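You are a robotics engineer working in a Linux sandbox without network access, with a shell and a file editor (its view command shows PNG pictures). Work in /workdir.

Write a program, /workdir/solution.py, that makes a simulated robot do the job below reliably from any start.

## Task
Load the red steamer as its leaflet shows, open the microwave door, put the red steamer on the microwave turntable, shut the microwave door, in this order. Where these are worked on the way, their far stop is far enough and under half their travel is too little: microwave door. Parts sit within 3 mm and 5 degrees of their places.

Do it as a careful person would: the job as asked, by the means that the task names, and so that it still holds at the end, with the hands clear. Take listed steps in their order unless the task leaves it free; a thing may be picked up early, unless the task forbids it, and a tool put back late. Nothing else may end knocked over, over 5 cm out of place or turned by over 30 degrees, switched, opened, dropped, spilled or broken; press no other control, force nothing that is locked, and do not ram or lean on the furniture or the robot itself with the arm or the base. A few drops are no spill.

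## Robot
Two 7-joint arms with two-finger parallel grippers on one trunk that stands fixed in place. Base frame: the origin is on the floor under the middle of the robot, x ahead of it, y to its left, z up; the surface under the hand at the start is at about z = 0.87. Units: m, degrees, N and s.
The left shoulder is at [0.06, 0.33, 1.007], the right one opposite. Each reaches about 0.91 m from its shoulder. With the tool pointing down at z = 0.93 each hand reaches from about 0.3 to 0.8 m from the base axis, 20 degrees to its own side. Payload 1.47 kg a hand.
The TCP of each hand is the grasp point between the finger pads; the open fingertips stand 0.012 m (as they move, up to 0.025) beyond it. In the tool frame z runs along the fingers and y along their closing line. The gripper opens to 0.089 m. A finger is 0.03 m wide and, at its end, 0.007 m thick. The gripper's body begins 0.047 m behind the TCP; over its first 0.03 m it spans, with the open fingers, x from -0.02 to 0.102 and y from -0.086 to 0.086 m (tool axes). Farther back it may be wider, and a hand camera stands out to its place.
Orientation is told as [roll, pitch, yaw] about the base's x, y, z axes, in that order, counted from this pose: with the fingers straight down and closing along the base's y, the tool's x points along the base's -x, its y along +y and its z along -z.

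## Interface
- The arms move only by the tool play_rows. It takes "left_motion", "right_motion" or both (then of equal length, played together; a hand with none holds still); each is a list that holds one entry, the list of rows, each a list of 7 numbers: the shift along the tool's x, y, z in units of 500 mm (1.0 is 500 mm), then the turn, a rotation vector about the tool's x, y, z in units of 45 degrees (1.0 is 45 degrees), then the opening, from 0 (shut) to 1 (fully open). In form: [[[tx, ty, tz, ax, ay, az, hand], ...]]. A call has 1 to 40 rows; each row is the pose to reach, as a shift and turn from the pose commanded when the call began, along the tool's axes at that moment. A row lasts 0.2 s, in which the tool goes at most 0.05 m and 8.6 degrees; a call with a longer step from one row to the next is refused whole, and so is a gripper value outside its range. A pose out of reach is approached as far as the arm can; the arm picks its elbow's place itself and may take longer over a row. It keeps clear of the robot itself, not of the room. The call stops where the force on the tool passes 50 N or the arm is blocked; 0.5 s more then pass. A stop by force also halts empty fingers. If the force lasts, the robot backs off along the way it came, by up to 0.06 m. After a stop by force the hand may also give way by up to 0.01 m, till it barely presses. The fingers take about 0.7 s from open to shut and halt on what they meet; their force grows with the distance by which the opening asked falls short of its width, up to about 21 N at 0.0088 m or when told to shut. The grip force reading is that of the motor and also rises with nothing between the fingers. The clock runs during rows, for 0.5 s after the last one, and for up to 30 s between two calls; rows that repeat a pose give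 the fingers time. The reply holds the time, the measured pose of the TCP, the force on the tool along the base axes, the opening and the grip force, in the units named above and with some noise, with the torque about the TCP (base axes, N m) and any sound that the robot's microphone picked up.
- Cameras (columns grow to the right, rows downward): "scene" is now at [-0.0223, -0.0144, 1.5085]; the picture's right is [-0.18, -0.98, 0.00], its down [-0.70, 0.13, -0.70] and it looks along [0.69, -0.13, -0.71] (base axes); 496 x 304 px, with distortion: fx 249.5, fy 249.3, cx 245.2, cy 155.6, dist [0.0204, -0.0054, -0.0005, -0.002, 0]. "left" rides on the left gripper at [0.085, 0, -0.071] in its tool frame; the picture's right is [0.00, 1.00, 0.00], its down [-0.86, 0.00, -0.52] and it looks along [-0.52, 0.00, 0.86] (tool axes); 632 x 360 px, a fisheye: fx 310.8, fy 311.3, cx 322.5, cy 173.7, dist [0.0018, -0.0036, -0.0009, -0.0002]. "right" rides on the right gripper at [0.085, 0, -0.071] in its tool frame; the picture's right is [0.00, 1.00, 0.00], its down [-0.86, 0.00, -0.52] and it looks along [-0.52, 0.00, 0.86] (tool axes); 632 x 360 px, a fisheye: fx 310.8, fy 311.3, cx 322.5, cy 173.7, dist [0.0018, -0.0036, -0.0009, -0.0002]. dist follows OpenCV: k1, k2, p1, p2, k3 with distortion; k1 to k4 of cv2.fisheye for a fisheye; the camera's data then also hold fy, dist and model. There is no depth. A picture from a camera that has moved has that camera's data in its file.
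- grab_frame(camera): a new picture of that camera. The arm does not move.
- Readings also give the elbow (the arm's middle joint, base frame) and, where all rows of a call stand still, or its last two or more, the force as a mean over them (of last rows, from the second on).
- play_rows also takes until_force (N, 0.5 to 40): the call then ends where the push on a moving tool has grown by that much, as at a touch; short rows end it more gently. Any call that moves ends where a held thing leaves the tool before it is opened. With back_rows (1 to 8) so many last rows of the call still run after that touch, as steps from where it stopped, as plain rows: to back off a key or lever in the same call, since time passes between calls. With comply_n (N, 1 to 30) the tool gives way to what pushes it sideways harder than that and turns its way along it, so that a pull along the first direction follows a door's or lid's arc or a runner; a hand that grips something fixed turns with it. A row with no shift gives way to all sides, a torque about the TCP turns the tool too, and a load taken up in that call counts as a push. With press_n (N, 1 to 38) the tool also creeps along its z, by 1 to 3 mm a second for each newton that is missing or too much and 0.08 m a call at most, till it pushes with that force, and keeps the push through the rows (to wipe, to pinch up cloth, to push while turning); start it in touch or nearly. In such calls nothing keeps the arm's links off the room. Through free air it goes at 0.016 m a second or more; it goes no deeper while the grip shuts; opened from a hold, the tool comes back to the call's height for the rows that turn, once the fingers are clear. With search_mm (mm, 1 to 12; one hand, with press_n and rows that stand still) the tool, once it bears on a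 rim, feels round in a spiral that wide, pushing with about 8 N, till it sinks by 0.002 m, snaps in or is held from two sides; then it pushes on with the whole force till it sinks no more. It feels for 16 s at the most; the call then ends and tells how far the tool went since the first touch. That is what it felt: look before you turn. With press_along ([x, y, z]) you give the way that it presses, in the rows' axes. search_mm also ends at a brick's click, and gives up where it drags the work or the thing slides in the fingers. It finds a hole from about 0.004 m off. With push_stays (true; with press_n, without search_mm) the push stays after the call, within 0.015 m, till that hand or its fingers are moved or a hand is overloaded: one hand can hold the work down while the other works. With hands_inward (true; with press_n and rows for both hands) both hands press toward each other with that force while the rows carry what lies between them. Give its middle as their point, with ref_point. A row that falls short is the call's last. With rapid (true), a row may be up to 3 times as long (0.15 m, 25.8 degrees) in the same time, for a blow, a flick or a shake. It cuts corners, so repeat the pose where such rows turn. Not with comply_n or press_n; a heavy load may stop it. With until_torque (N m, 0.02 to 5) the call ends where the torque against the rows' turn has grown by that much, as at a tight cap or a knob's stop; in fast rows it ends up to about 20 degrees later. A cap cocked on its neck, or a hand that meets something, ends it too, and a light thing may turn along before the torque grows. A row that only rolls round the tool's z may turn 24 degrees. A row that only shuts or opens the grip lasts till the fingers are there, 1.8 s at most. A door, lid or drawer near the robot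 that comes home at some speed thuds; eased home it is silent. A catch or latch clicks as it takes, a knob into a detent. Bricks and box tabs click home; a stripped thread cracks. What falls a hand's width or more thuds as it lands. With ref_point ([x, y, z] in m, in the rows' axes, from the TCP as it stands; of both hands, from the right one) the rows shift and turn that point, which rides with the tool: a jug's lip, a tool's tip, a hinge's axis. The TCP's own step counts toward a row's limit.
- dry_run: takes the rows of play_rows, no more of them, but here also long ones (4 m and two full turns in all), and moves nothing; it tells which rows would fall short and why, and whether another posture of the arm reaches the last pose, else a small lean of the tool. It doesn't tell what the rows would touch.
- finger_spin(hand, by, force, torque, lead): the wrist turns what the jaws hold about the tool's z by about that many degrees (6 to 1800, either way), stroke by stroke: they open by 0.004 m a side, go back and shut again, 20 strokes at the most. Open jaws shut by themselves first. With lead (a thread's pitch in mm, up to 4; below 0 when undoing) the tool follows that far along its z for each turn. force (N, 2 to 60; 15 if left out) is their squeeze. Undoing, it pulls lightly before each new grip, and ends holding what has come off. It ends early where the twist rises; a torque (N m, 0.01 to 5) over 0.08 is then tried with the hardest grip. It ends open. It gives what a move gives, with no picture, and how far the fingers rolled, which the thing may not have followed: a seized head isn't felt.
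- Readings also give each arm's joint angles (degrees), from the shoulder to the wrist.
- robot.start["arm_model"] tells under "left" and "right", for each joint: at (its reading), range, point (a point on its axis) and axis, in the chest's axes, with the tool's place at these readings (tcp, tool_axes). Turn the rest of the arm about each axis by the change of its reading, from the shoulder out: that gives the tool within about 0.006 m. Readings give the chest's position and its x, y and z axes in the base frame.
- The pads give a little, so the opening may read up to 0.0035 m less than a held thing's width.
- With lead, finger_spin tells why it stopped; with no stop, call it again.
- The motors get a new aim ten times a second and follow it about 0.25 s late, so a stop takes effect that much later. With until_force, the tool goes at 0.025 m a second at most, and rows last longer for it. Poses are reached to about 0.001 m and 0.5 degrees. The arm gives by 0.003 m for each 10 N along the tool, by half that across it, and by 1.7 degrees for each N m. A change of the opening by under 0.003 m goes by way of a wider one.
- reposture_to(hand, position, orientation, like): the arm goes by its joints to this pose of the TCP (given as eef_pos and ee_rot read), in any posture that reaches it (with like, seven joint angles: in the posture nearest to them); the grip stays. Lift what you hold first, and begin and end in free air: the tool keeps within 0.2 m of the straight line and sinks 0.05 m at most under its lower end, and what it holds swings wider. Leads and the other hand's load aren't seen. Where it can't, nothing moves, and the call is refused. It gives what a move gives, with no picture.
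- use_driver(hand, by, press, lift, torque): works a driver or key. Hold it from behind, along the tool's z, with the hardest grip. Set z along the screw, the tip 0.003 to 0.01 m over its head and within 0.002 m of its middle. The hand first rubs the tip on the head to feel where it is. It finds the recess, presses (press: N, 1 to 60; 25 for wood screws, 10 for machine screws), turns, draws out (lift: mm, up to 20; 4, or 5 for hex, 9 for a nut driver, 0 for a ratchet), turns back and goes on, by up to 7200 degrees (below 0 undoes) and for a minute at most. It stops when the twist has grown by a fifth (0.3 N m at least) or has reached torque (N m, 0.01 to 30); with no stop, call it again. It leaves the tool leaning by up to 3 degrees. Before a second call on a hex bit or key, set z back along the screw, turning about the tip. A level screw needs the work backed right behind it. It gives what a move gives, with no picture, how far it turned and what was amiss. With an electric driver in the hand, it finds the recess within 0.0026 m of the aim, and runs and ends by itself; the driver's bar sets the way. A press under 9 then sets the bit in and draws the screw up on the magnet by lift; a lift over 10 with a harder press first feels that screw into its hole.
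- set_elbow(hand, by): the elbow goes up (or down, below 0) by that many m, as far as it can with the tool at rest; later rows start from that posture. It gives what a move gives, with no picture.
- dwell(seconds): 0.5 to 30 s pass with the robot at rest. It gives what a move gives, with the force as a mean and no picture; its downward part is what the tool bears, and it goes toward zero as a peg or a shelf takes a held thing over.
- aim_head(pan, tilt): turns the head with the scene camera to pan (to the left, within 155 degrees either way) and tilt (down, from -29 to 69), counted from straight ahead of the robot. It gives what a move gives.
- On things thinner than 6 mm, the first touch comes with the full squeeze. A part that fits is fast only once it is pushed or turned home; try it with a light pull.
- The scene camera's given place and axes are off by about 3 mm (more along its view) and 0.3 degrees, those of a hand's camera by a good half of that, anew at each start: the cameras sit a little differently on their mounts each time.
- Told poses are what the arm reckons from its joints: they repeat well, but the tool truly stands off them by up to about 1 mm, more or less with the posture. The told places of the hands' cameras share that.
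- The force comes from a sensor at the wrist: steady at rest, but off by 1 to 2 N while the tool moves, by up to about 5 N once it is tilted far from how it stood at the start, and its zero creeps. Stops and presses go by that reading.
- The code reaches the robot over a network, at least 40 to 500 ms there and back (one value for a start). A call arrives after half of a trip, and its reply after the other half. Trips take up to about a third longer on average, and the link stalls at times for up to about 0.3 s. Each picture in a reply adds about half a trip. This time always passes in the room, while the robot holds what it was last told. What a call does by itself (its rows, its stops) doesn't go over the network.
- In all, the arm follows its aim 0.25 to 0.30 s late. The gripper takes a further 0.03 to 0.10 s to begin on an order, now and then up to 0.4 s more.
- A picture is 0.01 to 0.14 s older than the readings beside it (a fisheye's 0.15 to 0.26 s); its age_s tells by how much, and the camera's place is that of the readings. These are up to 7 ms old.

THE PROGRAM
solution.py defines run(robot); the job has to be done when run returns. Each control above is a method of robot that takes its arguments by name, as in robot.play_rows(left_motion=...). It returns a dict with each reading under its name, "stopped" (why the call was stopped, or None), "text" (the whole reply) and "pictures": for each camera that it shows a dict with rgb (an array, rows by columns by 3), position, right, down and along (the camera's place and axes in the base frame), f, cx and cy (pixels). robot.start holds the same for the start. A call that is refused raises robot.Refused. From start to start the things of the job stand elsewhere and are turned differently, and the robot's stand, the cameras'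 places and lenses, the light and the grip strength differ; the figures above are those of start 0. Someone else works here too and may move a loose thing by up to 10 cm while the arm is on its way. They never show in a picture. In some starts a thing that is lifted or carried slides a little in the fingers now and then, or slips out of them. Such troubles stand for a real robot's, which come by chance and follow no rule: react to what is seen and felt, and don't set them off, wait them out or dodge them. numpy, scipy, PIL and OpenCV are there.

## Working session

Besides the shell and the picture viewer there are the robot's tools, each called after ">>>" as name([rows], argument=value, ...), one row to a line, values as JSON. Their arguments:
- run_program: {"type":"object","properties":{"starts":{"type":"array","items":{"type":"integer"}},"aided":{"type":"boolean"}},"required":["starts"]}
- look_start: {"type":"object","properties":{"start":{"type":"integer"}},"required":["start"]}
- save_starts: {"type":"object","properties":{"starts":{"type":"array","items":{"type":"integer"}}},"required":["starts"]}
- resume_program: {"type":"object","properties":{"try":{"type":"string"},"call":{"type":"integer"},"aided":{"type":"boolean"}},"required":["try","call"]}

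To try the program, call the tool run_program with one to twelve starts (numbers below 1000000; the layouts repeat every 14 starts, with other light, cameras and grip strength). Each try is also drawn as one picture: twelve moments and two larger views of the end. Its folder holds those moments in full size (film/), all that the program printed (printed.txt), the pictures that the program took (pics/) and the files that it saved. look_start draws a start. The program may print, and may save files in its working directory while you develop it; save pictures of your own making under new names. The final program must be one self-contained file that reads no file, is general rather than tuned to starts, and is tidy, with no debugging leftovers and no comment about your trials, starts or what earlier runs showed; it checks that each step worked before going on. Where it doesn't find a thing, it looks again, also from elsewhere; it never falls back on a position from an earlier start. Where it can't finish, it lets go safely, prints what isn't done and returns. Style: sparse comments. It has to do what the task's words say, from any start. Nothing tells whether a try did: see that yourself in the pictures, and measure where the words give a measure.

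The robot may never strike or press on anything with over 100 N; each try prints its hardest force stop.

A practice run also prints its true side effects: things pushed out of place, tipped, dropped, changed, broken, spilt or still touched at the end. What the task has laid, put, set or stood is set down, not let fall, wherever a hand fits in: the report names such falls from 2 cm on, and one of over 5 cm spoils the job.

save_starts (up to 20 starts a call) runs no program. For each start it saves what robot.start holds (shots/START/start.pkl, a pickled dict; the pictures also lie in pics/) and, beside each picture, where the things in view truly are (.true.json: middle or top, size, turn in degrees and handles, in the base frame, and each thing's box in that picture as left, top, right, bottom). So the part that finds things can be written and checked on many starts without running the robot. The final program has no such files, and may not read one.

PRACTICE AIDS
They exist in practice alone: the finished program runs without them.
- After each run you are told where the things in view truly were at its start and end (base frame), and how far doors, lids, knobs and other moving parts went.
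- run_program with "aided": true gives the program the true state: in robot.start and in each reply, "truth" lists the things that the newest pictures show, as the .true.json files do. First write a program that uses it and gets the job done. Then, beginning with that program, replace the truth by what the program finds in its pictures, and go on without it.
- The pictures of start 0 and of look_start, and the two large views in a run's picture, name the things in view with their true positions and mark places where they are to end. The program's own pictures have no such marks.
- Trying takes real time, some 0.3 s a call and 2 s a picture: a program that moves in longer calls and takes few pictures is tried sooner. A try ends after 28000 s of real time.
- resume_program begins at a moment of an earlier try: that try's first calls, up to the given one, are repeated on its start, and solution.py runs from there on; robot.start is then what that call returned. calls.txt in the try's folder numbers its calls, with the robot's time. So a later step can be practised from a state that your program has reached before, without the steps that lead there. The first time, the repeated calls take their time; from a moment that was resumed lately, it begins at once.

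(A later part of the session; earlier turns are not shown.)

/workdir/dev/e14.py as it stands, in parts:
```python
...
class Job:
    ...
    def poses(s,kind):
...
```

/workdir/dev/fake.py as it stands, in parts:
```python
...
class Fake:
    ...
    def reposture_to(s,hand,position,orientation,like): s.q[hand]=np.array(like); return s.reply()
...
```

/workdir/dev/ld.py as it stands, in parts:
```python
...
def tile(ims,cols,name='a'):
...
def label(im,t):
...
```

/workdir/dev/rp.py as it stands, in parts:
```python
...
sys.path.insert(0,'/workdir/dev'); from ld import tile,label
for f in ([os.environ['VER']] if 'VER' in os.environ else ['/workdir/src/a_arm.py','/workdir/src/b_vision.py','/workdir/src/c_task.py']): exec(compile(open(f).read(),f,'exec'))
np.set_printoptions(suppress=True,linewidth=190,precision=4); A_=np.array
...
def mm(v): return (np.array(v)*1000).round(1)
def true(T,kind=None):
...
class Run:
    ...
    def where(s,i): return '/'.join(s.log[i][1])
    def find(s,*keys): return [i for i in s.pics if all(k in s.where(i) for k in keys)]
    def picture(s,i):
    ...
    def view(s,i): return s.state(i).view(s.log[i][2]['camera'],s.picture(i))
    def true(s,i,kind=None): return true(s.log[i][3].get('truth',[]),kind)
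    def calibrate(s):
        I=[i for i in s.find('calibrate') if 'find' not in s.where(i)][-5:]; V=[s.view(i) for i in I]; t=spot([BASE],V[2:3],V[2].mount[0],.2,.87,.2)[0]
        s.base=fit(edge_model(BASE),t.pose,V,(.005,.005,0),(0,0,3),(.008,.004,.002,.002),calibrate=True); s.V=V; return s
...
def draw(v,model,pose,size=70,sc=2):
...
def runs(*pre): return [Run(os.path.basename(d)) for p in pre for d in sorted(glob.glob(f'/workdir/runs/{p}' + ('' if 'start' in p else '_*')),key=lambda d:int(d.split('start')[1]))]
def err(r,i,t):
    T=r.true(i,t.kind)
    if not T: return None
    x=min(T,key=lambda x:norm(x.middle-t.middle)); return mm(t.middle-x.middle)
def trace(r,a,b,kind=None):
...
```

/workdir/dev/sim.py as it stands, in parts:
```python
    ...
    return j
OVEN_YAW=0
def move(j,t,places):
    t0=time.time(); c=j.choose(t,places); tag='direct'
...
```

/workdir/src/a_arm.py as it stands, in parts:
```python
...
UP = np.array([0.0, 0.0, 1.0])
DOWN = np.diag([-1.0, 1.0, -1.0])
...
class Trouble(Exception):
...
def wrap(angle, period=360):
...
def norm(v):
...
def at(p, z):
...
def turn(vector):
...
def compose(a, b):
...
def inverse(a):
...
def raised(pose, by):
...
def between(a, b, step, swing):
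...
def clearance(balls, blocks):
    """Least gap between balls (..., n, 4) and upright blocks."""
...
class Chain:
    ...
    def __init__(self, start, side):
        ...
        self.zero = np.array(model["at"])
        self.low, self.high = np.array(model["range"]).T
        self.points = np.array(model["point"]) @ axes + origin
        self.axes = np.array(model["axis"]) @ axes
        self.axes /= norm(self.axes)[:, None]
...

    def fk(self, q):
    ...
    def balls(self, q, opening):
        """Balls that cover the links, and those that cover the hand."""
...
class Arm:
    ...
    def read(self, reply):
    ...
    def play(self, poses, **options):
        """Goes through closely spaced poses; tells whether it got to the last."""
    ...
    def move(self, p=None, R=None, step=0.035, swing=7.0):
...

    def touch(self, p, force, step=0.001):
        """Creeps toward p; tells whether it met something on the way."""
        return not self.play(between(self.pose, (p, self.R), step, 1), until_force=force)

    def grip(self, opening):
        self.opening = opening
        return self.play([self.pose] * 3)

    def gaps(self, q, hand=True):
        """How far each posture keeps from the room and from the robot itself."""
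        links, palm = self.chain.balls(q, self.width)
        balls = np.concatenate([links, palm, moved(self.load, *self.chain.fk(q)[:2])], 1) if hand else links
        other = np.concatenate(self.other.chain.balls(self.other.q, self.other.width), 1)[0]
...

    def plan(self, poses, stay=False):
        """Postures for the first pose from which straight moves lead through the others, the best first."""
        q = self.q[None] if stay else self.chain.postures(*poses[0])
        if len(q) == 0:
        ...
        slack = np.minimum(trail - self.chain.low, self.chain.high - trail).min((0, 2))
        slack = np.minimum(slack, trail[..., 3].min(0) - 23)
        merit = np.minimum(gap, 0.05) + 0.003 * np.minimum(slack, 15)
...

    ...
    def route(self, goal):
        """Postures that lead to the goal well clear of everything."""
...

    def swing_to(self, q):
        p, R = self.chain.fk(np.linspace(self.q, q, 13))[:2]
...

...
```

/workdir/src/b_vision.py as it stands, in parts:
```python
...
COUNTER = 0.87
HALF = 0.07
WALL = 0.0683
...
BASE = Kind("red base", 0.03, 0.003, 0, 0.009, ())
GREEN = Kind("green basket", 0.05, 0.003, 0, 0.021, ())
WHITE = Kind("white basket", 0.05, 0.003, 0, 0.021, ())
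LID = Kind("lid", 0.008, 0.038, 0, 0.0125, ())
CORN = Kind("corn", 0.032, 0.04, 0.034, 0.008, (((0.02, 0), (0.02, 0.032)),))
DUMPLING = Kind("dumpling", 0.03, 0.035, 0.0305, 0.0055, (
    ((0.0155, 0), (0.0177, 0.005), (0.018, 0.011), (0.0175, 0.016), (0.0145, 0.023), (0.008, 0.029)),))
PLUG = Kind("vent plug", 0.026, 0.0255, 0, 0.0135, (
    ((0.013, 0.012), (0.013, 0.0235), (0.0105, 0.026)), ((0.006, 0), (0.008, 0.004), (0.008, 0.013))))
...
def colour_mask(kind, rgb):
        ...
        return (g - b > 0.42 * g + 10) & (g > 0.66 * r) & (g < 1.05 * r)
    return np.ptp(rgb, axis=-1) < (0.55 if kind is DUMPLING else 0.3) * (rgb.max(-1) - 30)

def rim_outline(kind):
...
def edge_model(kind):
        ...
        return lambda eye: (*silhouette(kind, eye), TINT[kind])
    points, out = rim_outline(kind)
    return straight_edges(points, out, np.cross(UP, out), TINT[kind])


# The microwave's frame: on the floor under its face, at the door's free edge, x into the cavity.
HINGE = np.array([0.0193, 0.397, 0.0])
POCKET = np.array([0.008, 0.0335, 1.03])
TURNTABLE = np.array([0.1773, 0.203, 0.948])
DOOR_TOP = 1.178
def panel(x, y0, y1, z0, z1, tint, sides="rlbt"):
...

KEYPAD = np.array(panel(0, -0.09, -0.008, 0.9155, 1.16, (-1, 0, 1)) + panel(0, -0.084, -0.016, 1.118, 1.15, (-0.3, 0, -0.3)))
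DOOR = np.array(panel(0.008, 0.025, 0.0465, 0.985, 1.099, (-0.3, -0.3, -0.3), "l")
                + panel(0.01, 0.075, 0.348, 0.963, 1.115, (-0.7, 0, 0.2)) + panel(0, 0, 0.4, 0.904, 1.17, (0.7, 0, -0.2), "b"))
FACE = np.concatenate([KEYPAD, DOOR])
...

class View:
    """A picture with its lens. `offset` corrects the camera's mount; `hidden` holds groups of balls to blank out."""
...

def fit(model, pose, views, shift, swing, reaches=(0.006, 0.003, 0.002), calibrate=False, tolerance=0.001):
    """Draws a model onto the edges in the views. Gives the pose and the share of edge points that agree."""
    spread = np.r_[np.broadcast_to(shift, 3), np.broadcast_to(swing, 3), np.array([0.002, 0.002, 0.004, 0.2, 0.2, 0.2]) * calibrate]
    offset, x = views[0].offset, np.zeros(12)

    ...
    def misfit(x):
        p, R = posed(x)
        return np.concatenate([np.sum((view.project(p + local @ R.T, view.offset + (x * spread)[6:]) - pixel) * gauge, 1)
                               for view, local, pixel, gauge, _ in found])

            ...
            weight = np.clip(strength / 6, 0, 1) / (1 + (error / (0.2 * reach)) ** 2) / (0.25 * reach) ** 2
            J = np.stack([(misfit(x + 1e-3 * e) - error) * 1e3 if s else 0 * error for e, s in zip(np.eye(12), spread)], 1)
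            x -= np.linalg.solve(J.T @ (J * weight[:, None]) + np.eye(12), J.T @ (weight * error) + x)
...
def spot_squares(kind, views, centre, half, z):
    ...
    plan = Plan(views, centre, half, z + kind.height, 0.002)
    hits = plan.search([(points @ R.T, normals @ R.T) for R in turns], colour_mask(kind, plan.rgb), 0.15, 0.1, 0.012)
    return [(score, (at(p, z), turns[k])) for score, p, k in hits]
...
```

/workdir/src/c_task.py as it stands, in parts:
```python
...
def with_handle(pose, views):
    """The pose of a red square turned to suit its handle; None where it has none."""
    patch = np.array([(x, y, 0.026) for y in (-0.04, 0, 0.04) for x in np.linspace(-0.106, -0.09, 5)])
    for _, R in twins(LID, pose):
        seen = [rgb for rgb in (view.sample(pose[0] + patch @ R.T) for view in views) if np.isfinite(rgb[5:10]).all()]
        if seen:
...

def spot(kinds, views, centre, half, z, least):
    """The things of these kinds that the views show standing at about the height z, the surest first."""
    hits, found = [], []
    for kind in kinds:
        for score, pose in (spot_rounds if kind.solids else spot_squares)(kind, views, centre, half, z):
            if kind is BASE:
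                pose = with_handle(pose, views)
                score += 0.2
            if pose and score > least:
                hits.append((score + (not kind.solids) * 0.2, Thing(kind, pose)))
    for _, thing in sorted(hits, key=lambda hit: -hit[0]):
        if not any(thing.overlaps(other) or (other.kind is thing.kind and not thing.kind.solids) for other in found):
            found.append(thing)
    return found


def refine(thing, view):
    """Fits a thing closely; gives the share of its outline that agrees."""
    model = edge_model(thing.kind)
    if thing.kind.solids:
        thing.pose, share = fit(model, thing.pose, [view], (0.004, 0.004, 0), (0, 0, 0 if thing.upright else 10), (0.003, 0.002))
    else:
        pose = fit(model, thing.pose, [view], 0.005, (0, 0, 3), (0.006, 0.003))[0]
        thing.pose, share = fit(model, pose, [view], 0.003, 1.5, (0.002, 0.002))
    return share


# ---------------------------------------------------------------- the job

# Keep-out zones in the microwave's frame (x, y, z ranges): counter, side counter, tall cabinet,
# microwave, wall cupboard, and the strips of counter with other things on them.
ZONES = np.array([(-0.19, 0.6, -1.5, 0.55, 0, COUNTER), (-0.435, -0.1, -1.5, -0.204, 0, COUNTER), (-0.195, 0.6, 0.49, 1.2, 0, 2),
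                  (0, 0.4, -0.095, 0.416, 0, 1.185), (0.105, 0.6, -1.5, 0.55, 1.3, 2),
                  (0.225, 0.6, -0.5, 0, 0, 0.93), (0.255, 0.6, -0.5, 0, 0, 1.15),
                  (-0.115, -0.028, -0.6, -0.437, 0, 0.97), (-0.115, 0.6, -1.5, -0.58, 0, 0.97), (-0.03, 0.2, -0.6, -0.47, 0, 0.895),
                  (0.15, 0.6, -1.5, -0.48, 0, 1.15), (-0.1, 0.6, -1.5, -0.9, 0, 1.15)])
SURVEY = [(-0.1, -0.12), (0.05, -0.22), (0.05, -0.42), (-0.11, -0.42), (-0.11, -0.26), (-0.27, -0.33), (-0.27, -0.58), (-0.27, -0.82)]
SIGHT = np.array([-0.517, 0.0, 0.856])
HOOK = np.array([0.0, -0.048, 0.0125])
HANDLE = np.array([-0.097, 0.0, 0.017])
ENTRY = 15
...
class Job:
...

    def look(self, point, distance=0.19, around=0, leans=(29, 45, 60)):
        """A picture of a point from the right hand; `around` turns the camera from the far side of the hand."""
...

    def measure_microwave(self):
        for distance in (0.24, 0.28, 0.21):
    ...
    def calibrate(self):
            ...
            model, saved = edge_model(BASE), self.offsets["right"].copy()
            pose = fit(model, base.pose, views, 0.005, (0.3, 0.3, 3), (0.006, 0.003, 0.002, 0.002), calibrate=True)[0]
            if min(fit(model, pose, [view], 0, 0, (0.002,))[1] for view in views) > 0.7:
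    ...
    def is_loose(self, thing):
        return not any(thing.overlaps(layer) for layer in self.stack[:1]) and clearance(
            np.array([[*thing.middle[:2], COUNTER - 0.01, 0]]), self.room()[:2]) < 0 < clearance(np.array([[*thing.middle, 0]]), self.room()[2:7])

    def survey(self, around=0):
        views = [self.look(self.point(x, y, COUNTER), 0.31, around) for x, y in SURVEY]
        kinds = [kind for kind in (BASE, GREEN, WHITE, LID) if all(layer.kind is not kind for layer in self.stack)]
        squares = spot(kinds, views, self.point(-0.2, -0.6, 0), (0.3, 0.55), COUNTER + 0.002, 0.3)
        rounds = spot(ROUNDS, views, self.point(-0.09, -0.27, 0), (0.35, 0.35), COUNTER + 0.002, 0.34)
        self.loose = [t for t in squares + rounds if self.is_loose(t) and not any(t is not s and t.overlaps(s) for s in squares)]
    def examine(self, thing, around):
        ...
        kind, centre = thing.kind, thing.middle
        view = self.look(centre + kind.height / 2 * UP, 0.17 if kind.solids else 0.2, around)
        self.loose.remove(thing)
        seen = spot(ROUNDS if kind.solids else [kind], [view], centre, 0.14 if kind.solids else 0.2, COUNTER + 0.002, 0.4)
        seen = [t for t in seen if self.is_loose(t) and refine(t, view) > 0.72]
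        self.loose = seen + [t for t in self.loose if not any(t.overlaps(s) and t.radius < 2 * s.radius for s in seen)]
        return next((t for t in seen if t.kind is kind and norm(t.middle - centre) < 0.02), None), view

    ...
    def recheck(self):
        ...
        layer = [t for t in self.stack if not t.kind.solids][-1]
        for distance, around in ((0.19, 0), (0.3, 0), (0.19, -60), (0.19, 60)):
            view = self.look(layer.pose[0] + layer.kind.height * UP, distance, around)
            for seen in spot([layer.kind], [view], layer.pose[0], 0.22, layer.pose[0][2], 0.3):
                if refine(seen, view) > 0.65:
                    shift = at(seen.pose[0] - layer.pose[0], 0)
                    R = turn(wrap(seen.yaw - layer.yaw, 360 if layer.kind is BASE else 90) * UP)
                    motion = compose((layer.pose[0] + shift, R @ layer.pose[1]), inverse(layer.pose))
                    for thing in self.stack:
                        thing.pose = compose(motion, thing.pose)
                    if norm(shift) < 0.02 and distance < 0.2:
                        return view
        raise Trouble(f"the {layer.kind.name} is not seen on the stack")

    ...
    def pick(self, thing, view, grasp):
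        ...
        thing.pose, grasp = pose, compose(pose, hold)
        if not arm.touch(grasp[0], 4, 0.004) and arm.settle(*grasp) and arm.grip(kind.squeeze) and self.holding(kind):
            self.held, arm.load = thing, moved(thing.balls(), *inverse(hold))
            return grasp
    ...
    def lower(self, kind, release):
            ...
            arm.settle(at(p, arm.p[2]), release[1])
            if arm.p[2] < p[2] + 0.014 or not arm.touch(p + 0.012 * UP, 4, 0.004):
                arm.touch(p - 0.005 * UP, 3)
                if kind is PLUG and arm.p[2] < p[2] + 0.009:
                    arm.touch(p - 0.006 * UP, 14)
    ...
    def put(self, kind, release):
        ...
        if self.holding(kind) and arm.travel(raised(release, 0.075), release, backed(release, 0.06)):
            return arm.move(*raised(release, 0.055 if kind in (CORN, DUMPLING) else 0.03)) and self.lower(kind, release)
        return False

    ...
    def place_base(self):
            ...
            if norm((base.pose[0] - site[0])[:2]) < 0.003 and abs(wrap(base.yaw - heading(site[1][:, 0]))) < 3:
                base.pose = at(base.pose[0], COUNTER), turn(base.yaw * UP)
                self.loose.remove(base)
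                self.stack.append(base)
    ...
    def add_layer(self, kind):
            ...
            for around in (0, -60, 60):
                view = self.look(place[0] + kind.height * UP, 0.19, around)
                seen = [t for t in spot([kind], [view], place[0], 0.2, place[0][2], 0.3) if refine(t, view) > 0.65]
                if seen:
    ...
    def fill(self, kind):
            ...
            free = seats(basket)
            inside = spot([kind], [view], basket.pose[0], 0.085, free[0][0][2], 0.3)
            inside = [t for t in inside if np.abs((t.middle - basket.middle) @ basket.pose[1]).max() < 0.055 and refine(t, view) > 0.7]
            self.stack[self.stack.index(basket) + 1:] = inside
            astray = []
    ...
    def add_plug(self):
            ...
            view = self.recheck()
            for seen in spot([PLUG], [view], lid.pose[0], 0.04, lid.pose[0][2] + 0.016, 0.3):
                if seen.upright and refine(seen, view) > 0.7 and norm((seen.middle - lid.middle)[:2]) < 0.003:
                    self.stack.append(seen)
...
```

```bash
cd /workdir && python3 - <<'E'
s=open('src/b_vision.py').read()
def rep(a,b):
    global s
    assert a in s,a
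    s=s.replace(a,b)
rep("(((0.02, 0), (0.02, 0.032)),))","(((0.0204, 0), (0.0204, 0.032)),))")
rep('''    points, out = rim_outline(kind)
    return straight''','''    points, out = rim_outline(kind)
    if kind is not LID:
        points, out = np.r_[points, (points - 2 * (HALF - WALL) * out)[::2]], np.r_[out, -out[::2]]
    return straight''')
rep("HINGE = np.array([0.0193, 0.397, 0.0])","HINGE = np.array([0.013, 0.3954, 0.0])")
rep("[0.008, 0.0335, 1.03]","[0.0078, 0.0317, 1.03]"); rep("[0.1773, 0.203, 0.948]","[0.1743, 0.204, 0.948]")
rep("panel(0.01, 0.075, 0.348, 0.963, 1.115,","panel(0.01, 0.076, 0.3475, 0.9592, 1.1155,"); rep("-0.016, 1.118, 1.15,","-0.016, 1.1187, 1.1503,")
rep("calibrate=False, tolerance=0.001):","calibrate=False, tolerance=0.001, swell=0.0):")
rep('''    spread = np.r_[np.broadcast_to(shift, 3), np.broadcast_to(swing, 3), np.array([0.002, 0.002, 0.004, 0.2, 0.2, 0.2]) * calibrate]
    offset, x = views[0].offset, np.zeros(12)''','''    spread = np.r_[np.broadcast_to(shift, 3), np.broadcast_to(swing, 3), swell, MOUNT_PLAY * calibrate]
    offset, x = views[0].offset, np.zeros(13)''')
s=s.replace("(x * spread)[6:]","(x * spread)[7:]").replace("np.eye(12)","np.eye(13)")
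rep("for view, local, pixel, gauge, _ in found])","for view, local, pixel, gauge, _ in found]) + x[6] * swell")
rep("class View:","MOUNT_PLAY = np.array([0.002, 0.002, 0.004, 0.2, 0.2, 0.2])\n\n\nclass View:")
rep("0.15, 0.1, 0.012)","0.15, 0.008 if len(views) == 1 else 0.1, 0.012)")
open('src/b_vision.py','w').write(s)

s=open('src/a_arm.py').read()
rep('''        self.low, self.high = np.array(model["range"]).T
''','''        self.low, self.high = np.array(model["range"]).T
        self.low[5] = max(self.low[5], -58)  # reposture_to bends the wrist no farther
''')
a=s.index("    def swing_to(")
s=s[:a]+'''    def hops(self, a, b):
        """Splits a swing so that the tool keeps near a straight line in each part."""
        p = self.chain.fk(np.linspace(a, b, 13))[0]
        if norm(p - np.linspace(p[0], p[-1], 13)).max() > 0.14 or p[:, 2].min() < min(p[0, 2], p[-1, 2]) - 0.03:
            return self.hops(a, (a + b) / 2) + self.hops((a + b) / 2, b)
        return [b]

    def swing_to(self, q):
        """Goes by the joints; tells whether the arm took the posture that was asked."""
        p, R = self.chain.fk(q)[:2]
        angles = Rotation.from_matrix(R[0] @ DOWN).as_euler("xyz", degrees=True)
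        self.read(self.robot.reposture_to(hand=self.side, position=p[0].tolist(), orientation=angles.tolist(), like=q.tolist()))
        asked, taken = self.chain.balls(np.array([q, self.q]), self.width)[0]
        return not self.stopped and norm(asked - taken).max() < 0.03

    def travel(self, *poses):
        """Goes through free air to the first pose, in a posture that suits the others."""
        for attempt in range(5):
            for _, goal in self.plan(poses)[attempt // 2:][:4]:
                stops = self.route(goal)
                if stops:
                    break
            else:
                break
            try:
                if all(map(self.swing_to, [q for a, b in zip([self.q] + stops, stops) for q in self.hops(a, b)])):
                    return True
            except self.robot.Refused:
                continue
            if self.stopped:
                return False
        raise Trouble(f"the {self.side} arm finds no way to {np.round(poses[0][0], 2)}")
'''
a=s.index("    def touch("); b=s.index("    def grip(")
s=s[:a]+'''    def touch(self, p, force, step=0.001):
        """Creeps toward p; tells whether it met something. A jolt can stop it too, so a stop has to repeat."""
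        R, last = self.R, None
        for _ in range(6):
            if self.play(between(self.pose, (p, R), step, 1), until_force=force if last is None else 1.25 * force):
                return False
            if norm(p - self.p) < 0.0025 or "force" not in self.stopped or (last is not None and norm(self.p - last) < 0.0015):
                break
            last = self.p
        return True

'''+s[b:]
rep("    def plan(self, poses, stay=False):","    def plan(self, poses):"); rep("self.q[None] if stay else ","")
rep("slack = np.minimum(slack, trail[..., 3].min(0) - 23)","slack = np.minimum(slack, 75 - np.abs(trail[..., 3] - 98).max(0))")
open('src/a_arm.py','w').write(s)

s=open('src/c_task.py').read()
a=s.index("def spot(kinds"); b=s.index("# ---------------------------------------------------------------- the job")
s=s[:a]+'''def spot(kinds, views, centre, half, z, least):
    """Where the views show things of these kinds standing at about the height z: (score, thing)."""
    hits = []
    for kind in kinds:
        for score, pose in (spot_rounds if kind.solids else spot_squares)(kind, views, centre, half, z):
            pose = with_handle(pose, views) if kind is BASE else pose
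            if pose and score > least:
                hits.append((score + 0.2 * (kind is BASE), Thing(kind, pose)))
    return hits


def surest(hits):
    """The best of the hits that can all be true together."""
    found = []
    for _, thing in sorted(hits, key=lambda hit: -hit[0]):
        if not any(thing.overlaps(other) or (other.kind is thing.kind and not thing.kind.solids) for other in found):
            found.append(thing)
    return found


def refine(thing, view):
    """Fits a thing closely; gives the share of its outline that agrees."""
    model = edge_model(thing.kind)
    if thing.kind.solids:
        swing = 0, 0, 0 if thing.upright else 10
        thing.pose, share = fit(model, thing.pose, [view], (0.003, 0.003, 0), swing, (0.003, 0.002), swell=0.0002)
    else:
        pose = fit(model, thing.pose, [view], (0.005, 0.005, 0.002), (0, 0, 3), (0.005, 0.003))[0]
        thing.pose, share = fit(model, pose, [view], 0.003, 1.5, (0.003, 0.002))
    return share


def locate(kinds, view, centre, half, z, least, guesses=()):
    """The things that one close picture shows, fitted."""
    hits = spot(kinds, [view], centre, half, z, least) + [(0.5, Thing(t.kind, t.pose)) for t in guesses]
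    shares = [refine(thing, view) for _, thing in hits]
    return surest([(score + 2 * share, thing) for (score, thing), share in zip(hits, shares) if share > 0.7])


'''+s[b:]
rep("squares = spot(kinds, views, self.point(-0.2, -0.6, 0), (0.3, 0.55), COUNTER + 0.002, 0.3)","squares = surest(spot(kinds, views, self.point(-0.2, -0.6, 0), (0.3, 0.55), COUNTER + 0.002, 0.28))")
rep("rounds = spot(ROUNDS, views, self.point(-0.09, -0.27, 0), (0.35, 0.35), COUNTER + 0.002, 0.34)","rounds = surest(spot(ROUNDS, views, self.point(-0.09, -0.27, 0), (0.35, 0.35), COUNTER + 0.002, 0.34))")
rep('''        seen = spot(ROUNDS if kind.solids else [kind], [view], centre, 0.14 if kind.solids else 0.2, COUNTER + 0.002, 0.4)
        seen = [t for t in seen if self.is_loose(t) and refine(t, view) > 0.72]
''','''        kinds, half, least = (ROUNDS, 0.14, 0.42) if kind.solids else ([kind], 0.2, 0.25)
        seen = [t for t in locate(kinds, view, centre, half, COUNTER + 0.002, least) if self.is_loose(t)]
''')
rep("norm(t.middle - centre) < 0.02), None)","norm(t.middle - centre) < 0.03), None)")
rep("0.17 if kind.solids else 0.2, around","0.17 if kind.solids else 0.21, around")
rep('''            for seen in spot([layer.kind], [view], layer.pose[0], 0.22, layer.pose[0][2], 0.3):
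                if refine(seen, view) > 0.65:
                    shift = at(seen.pose[0] - layer.pose[0], 0)
                    R = turn(wrap(seen.yaw - layer.yaw, 360 if layer.kind is BASE else 90) * UP)
                    motion = compose((layer.pose[0] + shift, R @ layer.pose[1]), inverse(layer.pose))
                    for thing in self.stack:
                        thing.pose = compose(motion, thing.pose)
                    if norm(shift) < 0.02 and distance < 0.2:
                        return view
''','''            for seen in locate([layer.kind], view, layer.pose[0], 0.22, layer.pose[0][2], 0.25, [layer]):
                shift = at(seen.pose[0] - layer.pose[0], 0)
                R = turn(wrap(seen.yaw - layer.yaw, 360 if layer.kind is BASE else 90) * UP)
                motion = compose((layer.pose[0] + shift, R @ layer.pose[1]), inverse(layer.pose))
                for thing in self.stack:
                    thing.pose = compose(motion, thing.pose)
                if norm(shift) < 0.02 and distance < 0.25:
                    return view
''')
s=s.replace("((0.19, 0), (0.3, 0), (0.19, -60), (0.19, 60))","((0.2, 0), (0.3, 0), (0.2, -60), (0.2, 60))").replace("UP, 0.19, around)","UP, 0.2, around)")
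rep("seen = [t for t in spot([kind], [view], place[0], 0.2, place[0][2], 0.3) if refine(t, view) > 0.65]","seen = locate([kind], view, place[0], 0.2, place[0][2], 0.25, [thing])")
rep("pose = fit(model, base.pose, views, 0.005, (0.3, 0.3, 3), (0.006, 0.003, 0.002, 0.002), calibrate=True)[0]","""pose = at(base.pose[0], COUNTER), turn(base.yaw * UP)
            pose = fit(model, pose, views, (0.005, 0.005, 0), (0, 0, 3), (0.008, 0.004, 0.002, 0.002), calibrate=True)[0]""")
rep("distance=0.19, around=0, leans=(29, 45, 60)","distance=0.2, around=0, leans=(31, 18, 45, 60)")
rep('''            if arm.p[2] < p[2] + 0.014 or not arm.touch(p + 0.012 * UP, 4, 0.004):
                arm.touch(p - 0.005 * UP, 3)
''','''            force = 3.5 if kind is DUMPLING else 6
            if arm.p[2] < p[2] + 0.012 or not arm.touch(p + 0.01 * UP, force, 0.004) or arm.p[2] < p[2] + 0.013:
                arm.touch(p - 0.002 * UP, force)
''')
rep("if not arm.touch(grasp[0], 4, 0.004) and arm.settle","arm.touch(grasp[0], 4, 0.004)\n        if norm(arm.p - grasp[0]) < 0.003 and arm.settle")
rep('''            return arm.move(*raised(release, 0.055 if kind in (CORN, DUMPLING) else 0.03)) and self.lower(kind, release)
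''','''            if arm.move(*raised(release, 0.055 if kind in (CORN, DUMPLING) else 0.03)):
                self.view("right")
                return self.lower(kind, release)
''')
rep("(-0.115, -0.028, -0.6, -0.437, 0, 0.97), (-0.115, 0.6,","(-0.115, -0.022, -0.6, -0.44, 0, 0.97), (-0.105, 0.6,")
open('src/c_task.py','w').write(s)
s=open('dev/rp.py').read()
rep("t=spot([BASE],V[2:3],V[2].mount[0],.2,.87,.2)[0]","t=surest(spot([BASE],V[2:3],V[2].mount[0],.2,.87,.2))[0]")
open('dev/rp.py','w').write(s)
s=open('dev/sim.py').read().replace("OVEN_YAW=0\n","OVEN_YAW=-.95\n"); open('dev/sim.py','w').write(s)
E
cat > dev/t.py <<'E'
exec(open('/workdir/dev/rp.py').read())
for r in runs('020'):
    r.calibrate(); S={}
    V=[r.view(i) for i in r.find('measure_micro')[:3]]
    if V: p,q=fit(face_model(FACE),(A_([.6147,-.046,0])+r.o,np.eye(3)),V,(.01,.01,0),(0,0,2),(.012,.006,.003,.002)); print(r.name,[mm(p[0]+p[1]@x-r.o-t)[:2] for x,t in ((HINGE,[.634,.351,0]),(POCKET,[.6227,-.0125,0]),(TURNTABLE,[.792,.157,0]))],round(q,2))
    for i in r.find('examine')+r.find('recheck')+r.find('add_layer/look'):
        v=r.view(i); c=v.mount[0]+.19*v.mount[1][:,2]; T=min(r.true(i),key=lambda t:norm(t.middle+t.kind.height/2*UP-c)+.02*('examine' not in r.where(i) and bool(t.kind.solids)))
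        z=.872 if 'examine' in r.where(i) else T.pose[0][2]
        L=[t for t in locate(ROUNDS if T.kind.solids else [T.kind],v,T.middle,.14 if T.kind.solids else .2,z,.42 if T.kind.solids else .25)]
        if not any(t.kind is T.kind and norm(t.middle-T.middle)<.006 for t in L): print('miss',r.name,i,T.kind.name)
        for t in L:
            e=err(r,i,t)
            if e is None or norm(e)>6: print('false',r.name,i,t.kind.name,t.upright,e)
            elif norm(t.middle-T.middle)<.01: S.setdefault(t.kind.name[:5],[]).append([*e,refine(t,v)])
    print(r.name,*[f"{k} {np.mean(a,0)[:3].round(1)}±{np.std(a,0)[:3].max():.1f} q{np.min(a,0)[3]:.2f}" for k,a in S.items()])
E
export OMP_NUM_THREADS=1 OPENBLAS_NUM_THREADS=1; (python3 dev/t.py > /tmp/a 2>&1 &  python3 dev/sim.py 0 3 7 9 10 12 13 > /tmp/b 2>&1; wait; cat /tmp/a /tmp/b | grep -v "oven view" | grep -v "direct\|door\|cpu")
```

```text
020_start3 [array([-0.4,  0.8]), array([0. , 0.7]), array([-0.1,  0.9])] 0.72
020_start3 red b [-0.1  0.2  0.2]±0.3 q0.97 green [ 0.2 -0.1  0.2]±0.3 q0.97 corn [-0.1  0.4 -1.6]±1.2 q1.00
020_start4 [array([-3.2,  0.6]), array([-1.4,  0.5]), array([-2.2,  1.3])] 0.79
020_start4 red b [-1.  -0.4 -0.5]±0.2 q0.96 green [-1.2  0.2 -0.2]±0.2 q0.98 corn [-1.2  0.1  0. ]±2.0 q1.00
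miss 020_start9 76 red base
miss 020_start9 123 red base
020_start9 red b [-0.1 -0.5  0. ]±0.1 q0.96
020_start10 [array([-1.9, -0.2]), array([-0.3, -0.3]), array([-1. ,  0.4])] 0.8
false 020_start10 150 vent plug True [ -64.5 -120.6   -2. ]
miss 020_start10 321 dumpling
miss 020_start10 311 white basket
020_start10 red b [-0.7 -0.6  0.1]±0.1 q0.97 green [-0.8  0.1  0. ]±0.4 q0.99 corn [-0.6 -0.2 -1. ]±1.7 q1.00 white [-0.9 -0.3  0.7]±0.5 q0.77 dumpl [-0.7  0.2 -2. ]±0.0 q1.00
020_start12 [array([ 1.5, -1.2]), array([ 0.3, -1.2]), array([ 0.9, -1.7])] 0.73
miss 020_start12 84 vent plug
020_start12 red b [0.3 0.4 0.2]±0.4 q0.95 green [ 0.1 -0.2  0.2]±0.4 q0.92
020_start14 [array([0.8, 0.7]), array([0.2, 0.7]), array([0.5, 0.4])] 0.72
020_start14 red b [0.4 0.6 0. ]±0.0 q0.99
layout 0
layout 3
layout 7
layout 9
layout 10
layout 12
layout 13
```

```bash
cd /workdir && cat > dev/t.py <<'E'
exec(open('/workdir/dev/rp.py').read())
ims=[]
for n,I in (('020_start9',(76,)),('020_start10',(150,311,321)),('020_start12',(84,))):
    r=Run(n).calibrate()
    for i in I: ims.append(label(cv2.resize(r.picture(i)['rgb'],None,fx=.8,fy=.8),f"{n} {i} {r.where(i)}"))
v=r.view(84); H=spot_rounds(PLUG,[v],A_([.43,-.336,0]),.04,.872)
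for s,p in H[:3]:
    t=Thing(PLUG,p); print(s,t.middle,t.pose[1][:,2],refine(t,v),t.middle,t.pose[1][:,2])
t=Thing(PLUG,H[0][1]); refine(t,v); ims.append(draw(v,edge_model(PLUG),t.pose,48,3))
tile(ims,3)
r=Run('020_start10'); trace(r,291,312,DUMPLING)
E
python3 dev/t.py | cut -c1-200
```

```text
0.37326306 [ 0.43   -0.337   0.8848] [-0.9848  0.1736  0.    ] 0.9791666666666666 [ 0.4304 -0.3365  0.8848] [-0.9522  0.3056  0.    ]
0.33307317 [ 0.429 -0.341  0.885] [0. 0. 1.] 0.7209302325581395 [ 0.4294 -0.3398  0.885 ] [0. 0. 1.]
291 settle/move [0.6018, -0.3084, 0.9061] 0.0497 [0.1, -0.4, 0.0] 
292 settle/move [0.6017, -0.3084, 0.9061] 0.0497 [0.1, -0.3, 0.1] 
293 pick/grip [0.6016, -0.3084, 0.9055] 0.0317 [0.1, -0.4, 1.2] 
294 put/move [0.6017, -0.3093, 0.9758] 0.0317 [0.0, -0.5, 0.0] 
295 put/travel [0.5146, -0.2611, 1.0633] 0.0317 [0.1, -0.4, -0.4] 
296 put/travel [0.4197, -0.2349, 1.0528] 0.0317 [0.0, -0.2, -0.1] 
297 put/move [0.4201, -0.2341, 1.033] 0.0317 [0.1, -0.3, -0.2] 
298 settle/move [0.4202, -0.2341, 1.0332] 0.0317 [0.0, -0.4, 0.0] 
299 settle/move [0.4202, -0.2352, 1.0332] 0.0317 [0.3, -0.3, -0.1] 
300 lower/touch [0.4201, -0.2341, 1.0162] 0.0319 [0.1, -0.5, -0.2]  the force on the tool chang
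301 put/move [0.419, -0.2348, 1.0861] 0.0324 [0.1, -0.4, -0.2] 
302 put/travel [0.6019, -0.3087, 0.9801] 0.0324 [0.0, -0.3, 0.2] 
303 put/move [0.602, -0.3088, 0.9614] 0.0324 [0.0, -0.2, -0.1] 
304 settle/move [0.602, -0.3088, 0.9614] 0.0319 [0.0, -0.3, 0.0] 
305 lower/touch [0.6015, -0.3086, 0.9172] 0.0319 [0.1, -0.4, -0.1] 
306 lower/touch [0.6013, -0.3083, 0.9038] 0.0319 [0.1, -0.5, -0.1]  the force on the tool chang
307 let_go/grip [0.6015, -0.3084, 0.9043] 0.0415 [0.1, -0.4, 0.2] 
308 let_go/move [0.6015, -0.3087, 0.9641] 0.0415 [0.2, -0.5, 0.2] 
309 look/travel [0.3571, -0.2716, 1.0741] 0.0413 [0.3, -0.9, -0.1] 
310 look/grip [0.3574, -0.2718, 1.0746] 0.0888 [0.2, -0.8, 0.0] 
311 PIC recheck/look/view [([0.605, -0.184, 0.874], 0), ([0.605, -0.245, 0.874], 0), ([0.602, -0.304, 0.874], 0), ([0.605, -0.367, 0.874], 0)]
```

View /workdir/dev/v/a.png

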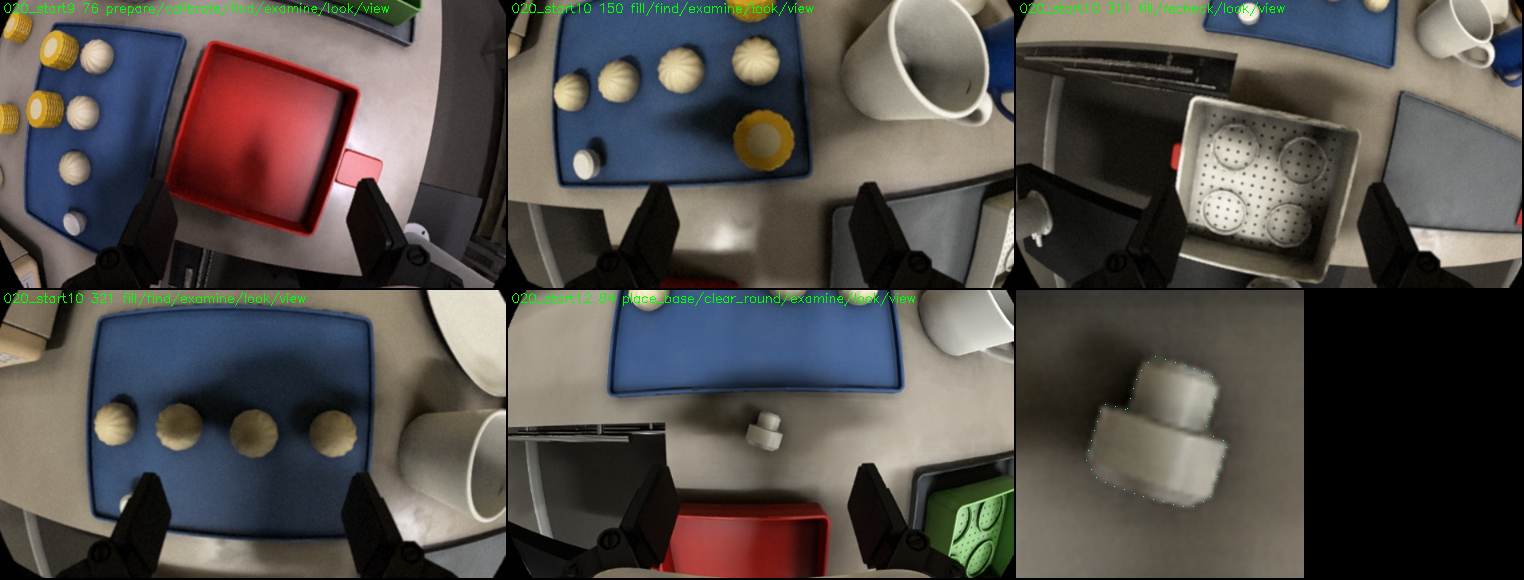

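```bash
cd /workdir && cat > dev/ed.py <<'E'
class F:
    def __init__(s,f): s.f='/workdir/'+f; s.s=open(s.f).read()
    def rep(s,a,b):
        assert a in s.s,a
        s.s=s.s.replace(a,b); return s
    def cut(s,a,b,new):
        i=s.s.index(a); j=s.s.index(b,i) if b else len(s.s); s.s=s.s[:i]+new+s.s[j:]; return s
    def __enter__(s): return s
    def __exit__(s,t,*a):
        if t is None: open(s.f,'w').write(s.s)
A,B,C='src/a_arm.py','src/b_vision.py','src/c_task.py'
E
python3 - <<'E'
exec(open('/workdir/dev/ed.py').read())
with F(B) as f:
    f.rep("    return np.ptp(rgb, axis=-1) < (0.55 if kind is DUMPLING else 0.3) * (rgb.max(-1) - 30)","    return (np.ptp(rgb, axis=-1) < (0.62 if kind is DUMPLING else 0.36) * rgb.max(-1)) & (r > 40) & (r > 0.8 * b)")
with F(C) as f:
    f.cut("        seen = [rgb for rgb in","    return None",'''        rgb = np.concatenate([view.sample(pose[0] + patch @ R.T) for view in views], 1)
        one_side, middle, other_side = colour_mask(BASE, rgb).sum(1) / (np.isfinite(rgb[..., 0]).sum(1) + 0.5)
        if middle - min(one_side, other_side) > 0.5:
            return pose[0], R
''').rep("np.array([(x, y, 0.026) for y in (-0.04, 0, 0.04) for x in np.linspace(-0.106, -0.09, 5)])","np.array([[(x, y + k, 0.026) for x in (-0.106, -0.098, -0.09) for k in (-0.007, 0.007)] for y in (-0.04, 0, 0.04)])")
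    f.rep("if share > 0.7])","if share > 0.7 and score + share > least])").rep("hits = spot(kinds, [view], centre, half, z, least) +","least = 1.25 if kinds[0].solids else 1.05\n    hits = spot(kinds, [view], centre, half, z, 0.25) +").rep("def locate(kinds, view, centre, half, z, least, guesses=()):","def locate(kinds, view, centre, half, z, guesses=()):")
    f.rep("[(0.5, Thing(t.kind","[(0.35, Thing(t.kind")
    f.rep('''        kinds, half, least = (ROUNDS, 0.14, 0.42) if kind.solids else ([kind], 0.2, 0.25)
        seen = [t for t in locate(kinds, view, centre, half, COUNTER + 0.002, least) if''','''        kinds, half, guesses = (ROUNDS, 0.14, []) if kind.solids else ([kind], 0.2, [thing])
        seen = [t for t in locate(kinds, view, centre, half, COUNTER + 0.002, guesses) if''')
    f.rep(", 0.25, [layer])",", [layer])").rep(", 0.25, [thing])",", [thing])")
    f.cut("        inside = spot([kind]","        self.stack[self.stack",'''        inside = locate([kind], view, basket.pose[0], 0.085, free[0][0][2])
            inside = [t for t in inside if np.abs((t.middle - basket.middle) @ basket.pose[1]).max() < 0.055]
    ''')
    f.rep('''spot([PLUG], [view], lid.pose[0], 0.04, lid.pose[0][2] + 0.016, 0.3):
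                if seen.upright and refine(seen, view) > 0.7 and''','''locate([PLUG], view, lid.pose[0], 0.04, lid.pose[0][2] + 0.016):
                if seen.upright and''')
    f.cut("        return not any(thing.overlaps(layer)","    def survey",'''        """Whether a thing stands on the working part of the counter, apart from the stack."""
        zones, under, above = self.room()[:len(ZONES)], *(np.array([[*thing.middle[:2], z, 0]]) for z in (0.5, COUNTER + 0.04))
        return clearance(under, zones[:2]) < 0 < clearance(above, zones[2:]) and not any(map(thing.overlaps, self.stack[:1]))

''')
E
cat > dev/ev.py <<'E'
exec(open('/workdir/dev/rp.py').read())
for r in runs(*sys.argv[1:]):
    r.calibrate(); S={}; j=r.job; j.oven=(A_([.6144,-.0441,0])+r.o,turn(-.95*UP))
    for i in r.find('examine')+r.find('recheck')+r.find('add_layer/look'):
        v=r.view(i); c=v.mount[0]+.19*v.mount[1][:,2]; ex='examine' in r.where(i); T=min(r.true(i),key=lambda t:norm(t.middle+t.kind.height/2*UP-c)+.03*(not ex and bool(t.kind.solids)))
        z=.872 if ex else T.pose[0][2]
        L=[t for t in locate(ROUNDS if T.kind.solids else [T.kind],v,T.middle,.14 if T.kind.solids else .2,z) if j.is_loose(t)]; want=[T]
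        if not ex and T.kind is not BASE and not T.kind.solids:
            k={GREEN:CORN,WHITE:DUMPLING,LID:PLUG}[T.kind]; want+=[t for t in r.true(i,k) if t.overlaps(T)]
            L+=[t for t in locate([k],v,T.middle,.085,z+(.016 if k is PLUG else .01)) if np.abs((t.middle-T.middle)@T.pose[1]).max()<.055]
        for W in want:
            if not any(t.kind is W.kind and norm(t.middle-W.middle)<.006 for t in L): print('miss',r.name,i,W.kind.name)
        for t in L:
            e=err(r,i,t)
            if e is None or norm(e)>6: print('false',r.name,i,t.kind.name,t.upright,t.middle-r.o)
            elif any(norm(t.middle-W.middle)<.01 for W in want): S.setdefault(t.kind.name[:3]+('' if ex else '*'),[]).append([*e,refine(t,v)])
    print(r.name,*[f"{k} {np.mean(a,0)[:3].round(1).tolist()}±{np.std(a,0)[:2].max():.1f} q{np.min(a,0)[3]:.2f}".replace(', ',',') for k,a in S.items()])
E
export OMP_NUM_THREADS=1 OPENBLAS_NUM_THREADS=1; python3 dev/ev.py 020
```

```text
miss 020_start3 209 corn
false 020_start3 209 vent plug True [ 0.6103 -0.2256  0.885 ]
miss 020_start3 240 corn
false 020_start3 240 vent plug True [ 0.5425 -0.3076  0.885 ]
miss 020_start3 243 corn
false 020_start3 243 vent plug True [ 0.6065 -0.2864  0.885 ]
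miss 020_start3 277 corn
false 020_start3 277 vent plug True [ 0.5423 -0.3083  0.885 ]
miss 020_start3 280 corn
false 020_start3 280 vent plug True [ 0.6069 -0.2872  0.885 ]
miss 020_start3 283 corn
false 020_start3 283 vent plug True [ 0.6106 -0.2263  0.885 ]
020_start3 red [-0.2,0.1,0.1]±0.2 q0.97 gre [-0.2,0.1,0.4]±0.4 q0.97 cor [0.0,0.4,-1.0]±0.4 q1.00 red* [0.3,0.5,0.3]±0.0 q1.00 gre* [0.4,-0.3,0.1]±0.0 q1.00 cor* [0.2,0.3,0.0]±0.0 q1.00
miss 020_start4 160 corn
false 020_start4 160 vent plug True [ 0.4916 -0.4293  0.885 ]
020_start4 red [-1.0,-0.4,-0.5]±0.2 q0.96 gre [-1.1,0.6,-0.1]±0.0 q0.98 cor [-1.3,0.0,0.7]±0.2 q1.00 gre* [-1.2,0.2,-0.2]±0.2 q0.99 cor* [-1.3,0.3,0.0]±0.3 q0.94
020_start9 red [-0.0,-0.5,0.0]±0.2 q0.96
false 020_start10 279 dumpling True [ 0.324 -0.345  0.963]
020_start10 red [-0.7,-0.6,0.1]±0.0 q0.97 gre [-0.8,-0.6,0.0]±0.0 q0.99 cor [-0.6,-0.2,-1.0]±0.2 q1.00 whi [-0.4,-0.3,0.4]±0.0 q0.98 dum [-0.6,-0.1,-2.0]±0.3 q1.00 gre* [-0.8,0.2,0.0]±0.4 q0.99 cor* [-0.8,-0.7,0.0]±0.4 q0.93 whi* [-0.9,-0.3,0.7]±0.4 q0.76 dum* [-1.2,-0.4,0.0]±0.9 q0.78
020_start12 red [0.3,-0.1,0.2]±0.3 q0.97 ven [0.4,-0.5,4.8]±0.0 q0.98 gre [0.4,-0.4,0.2]±0.5 q0.94 red* [0.3,0.6,0.1]±0.2 q0.95 gre* [-0.0,-0.1,0.1]±0.3 q0.92
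020_start14 red [0.4,0.6,0.0]±0.0 q0.99
```

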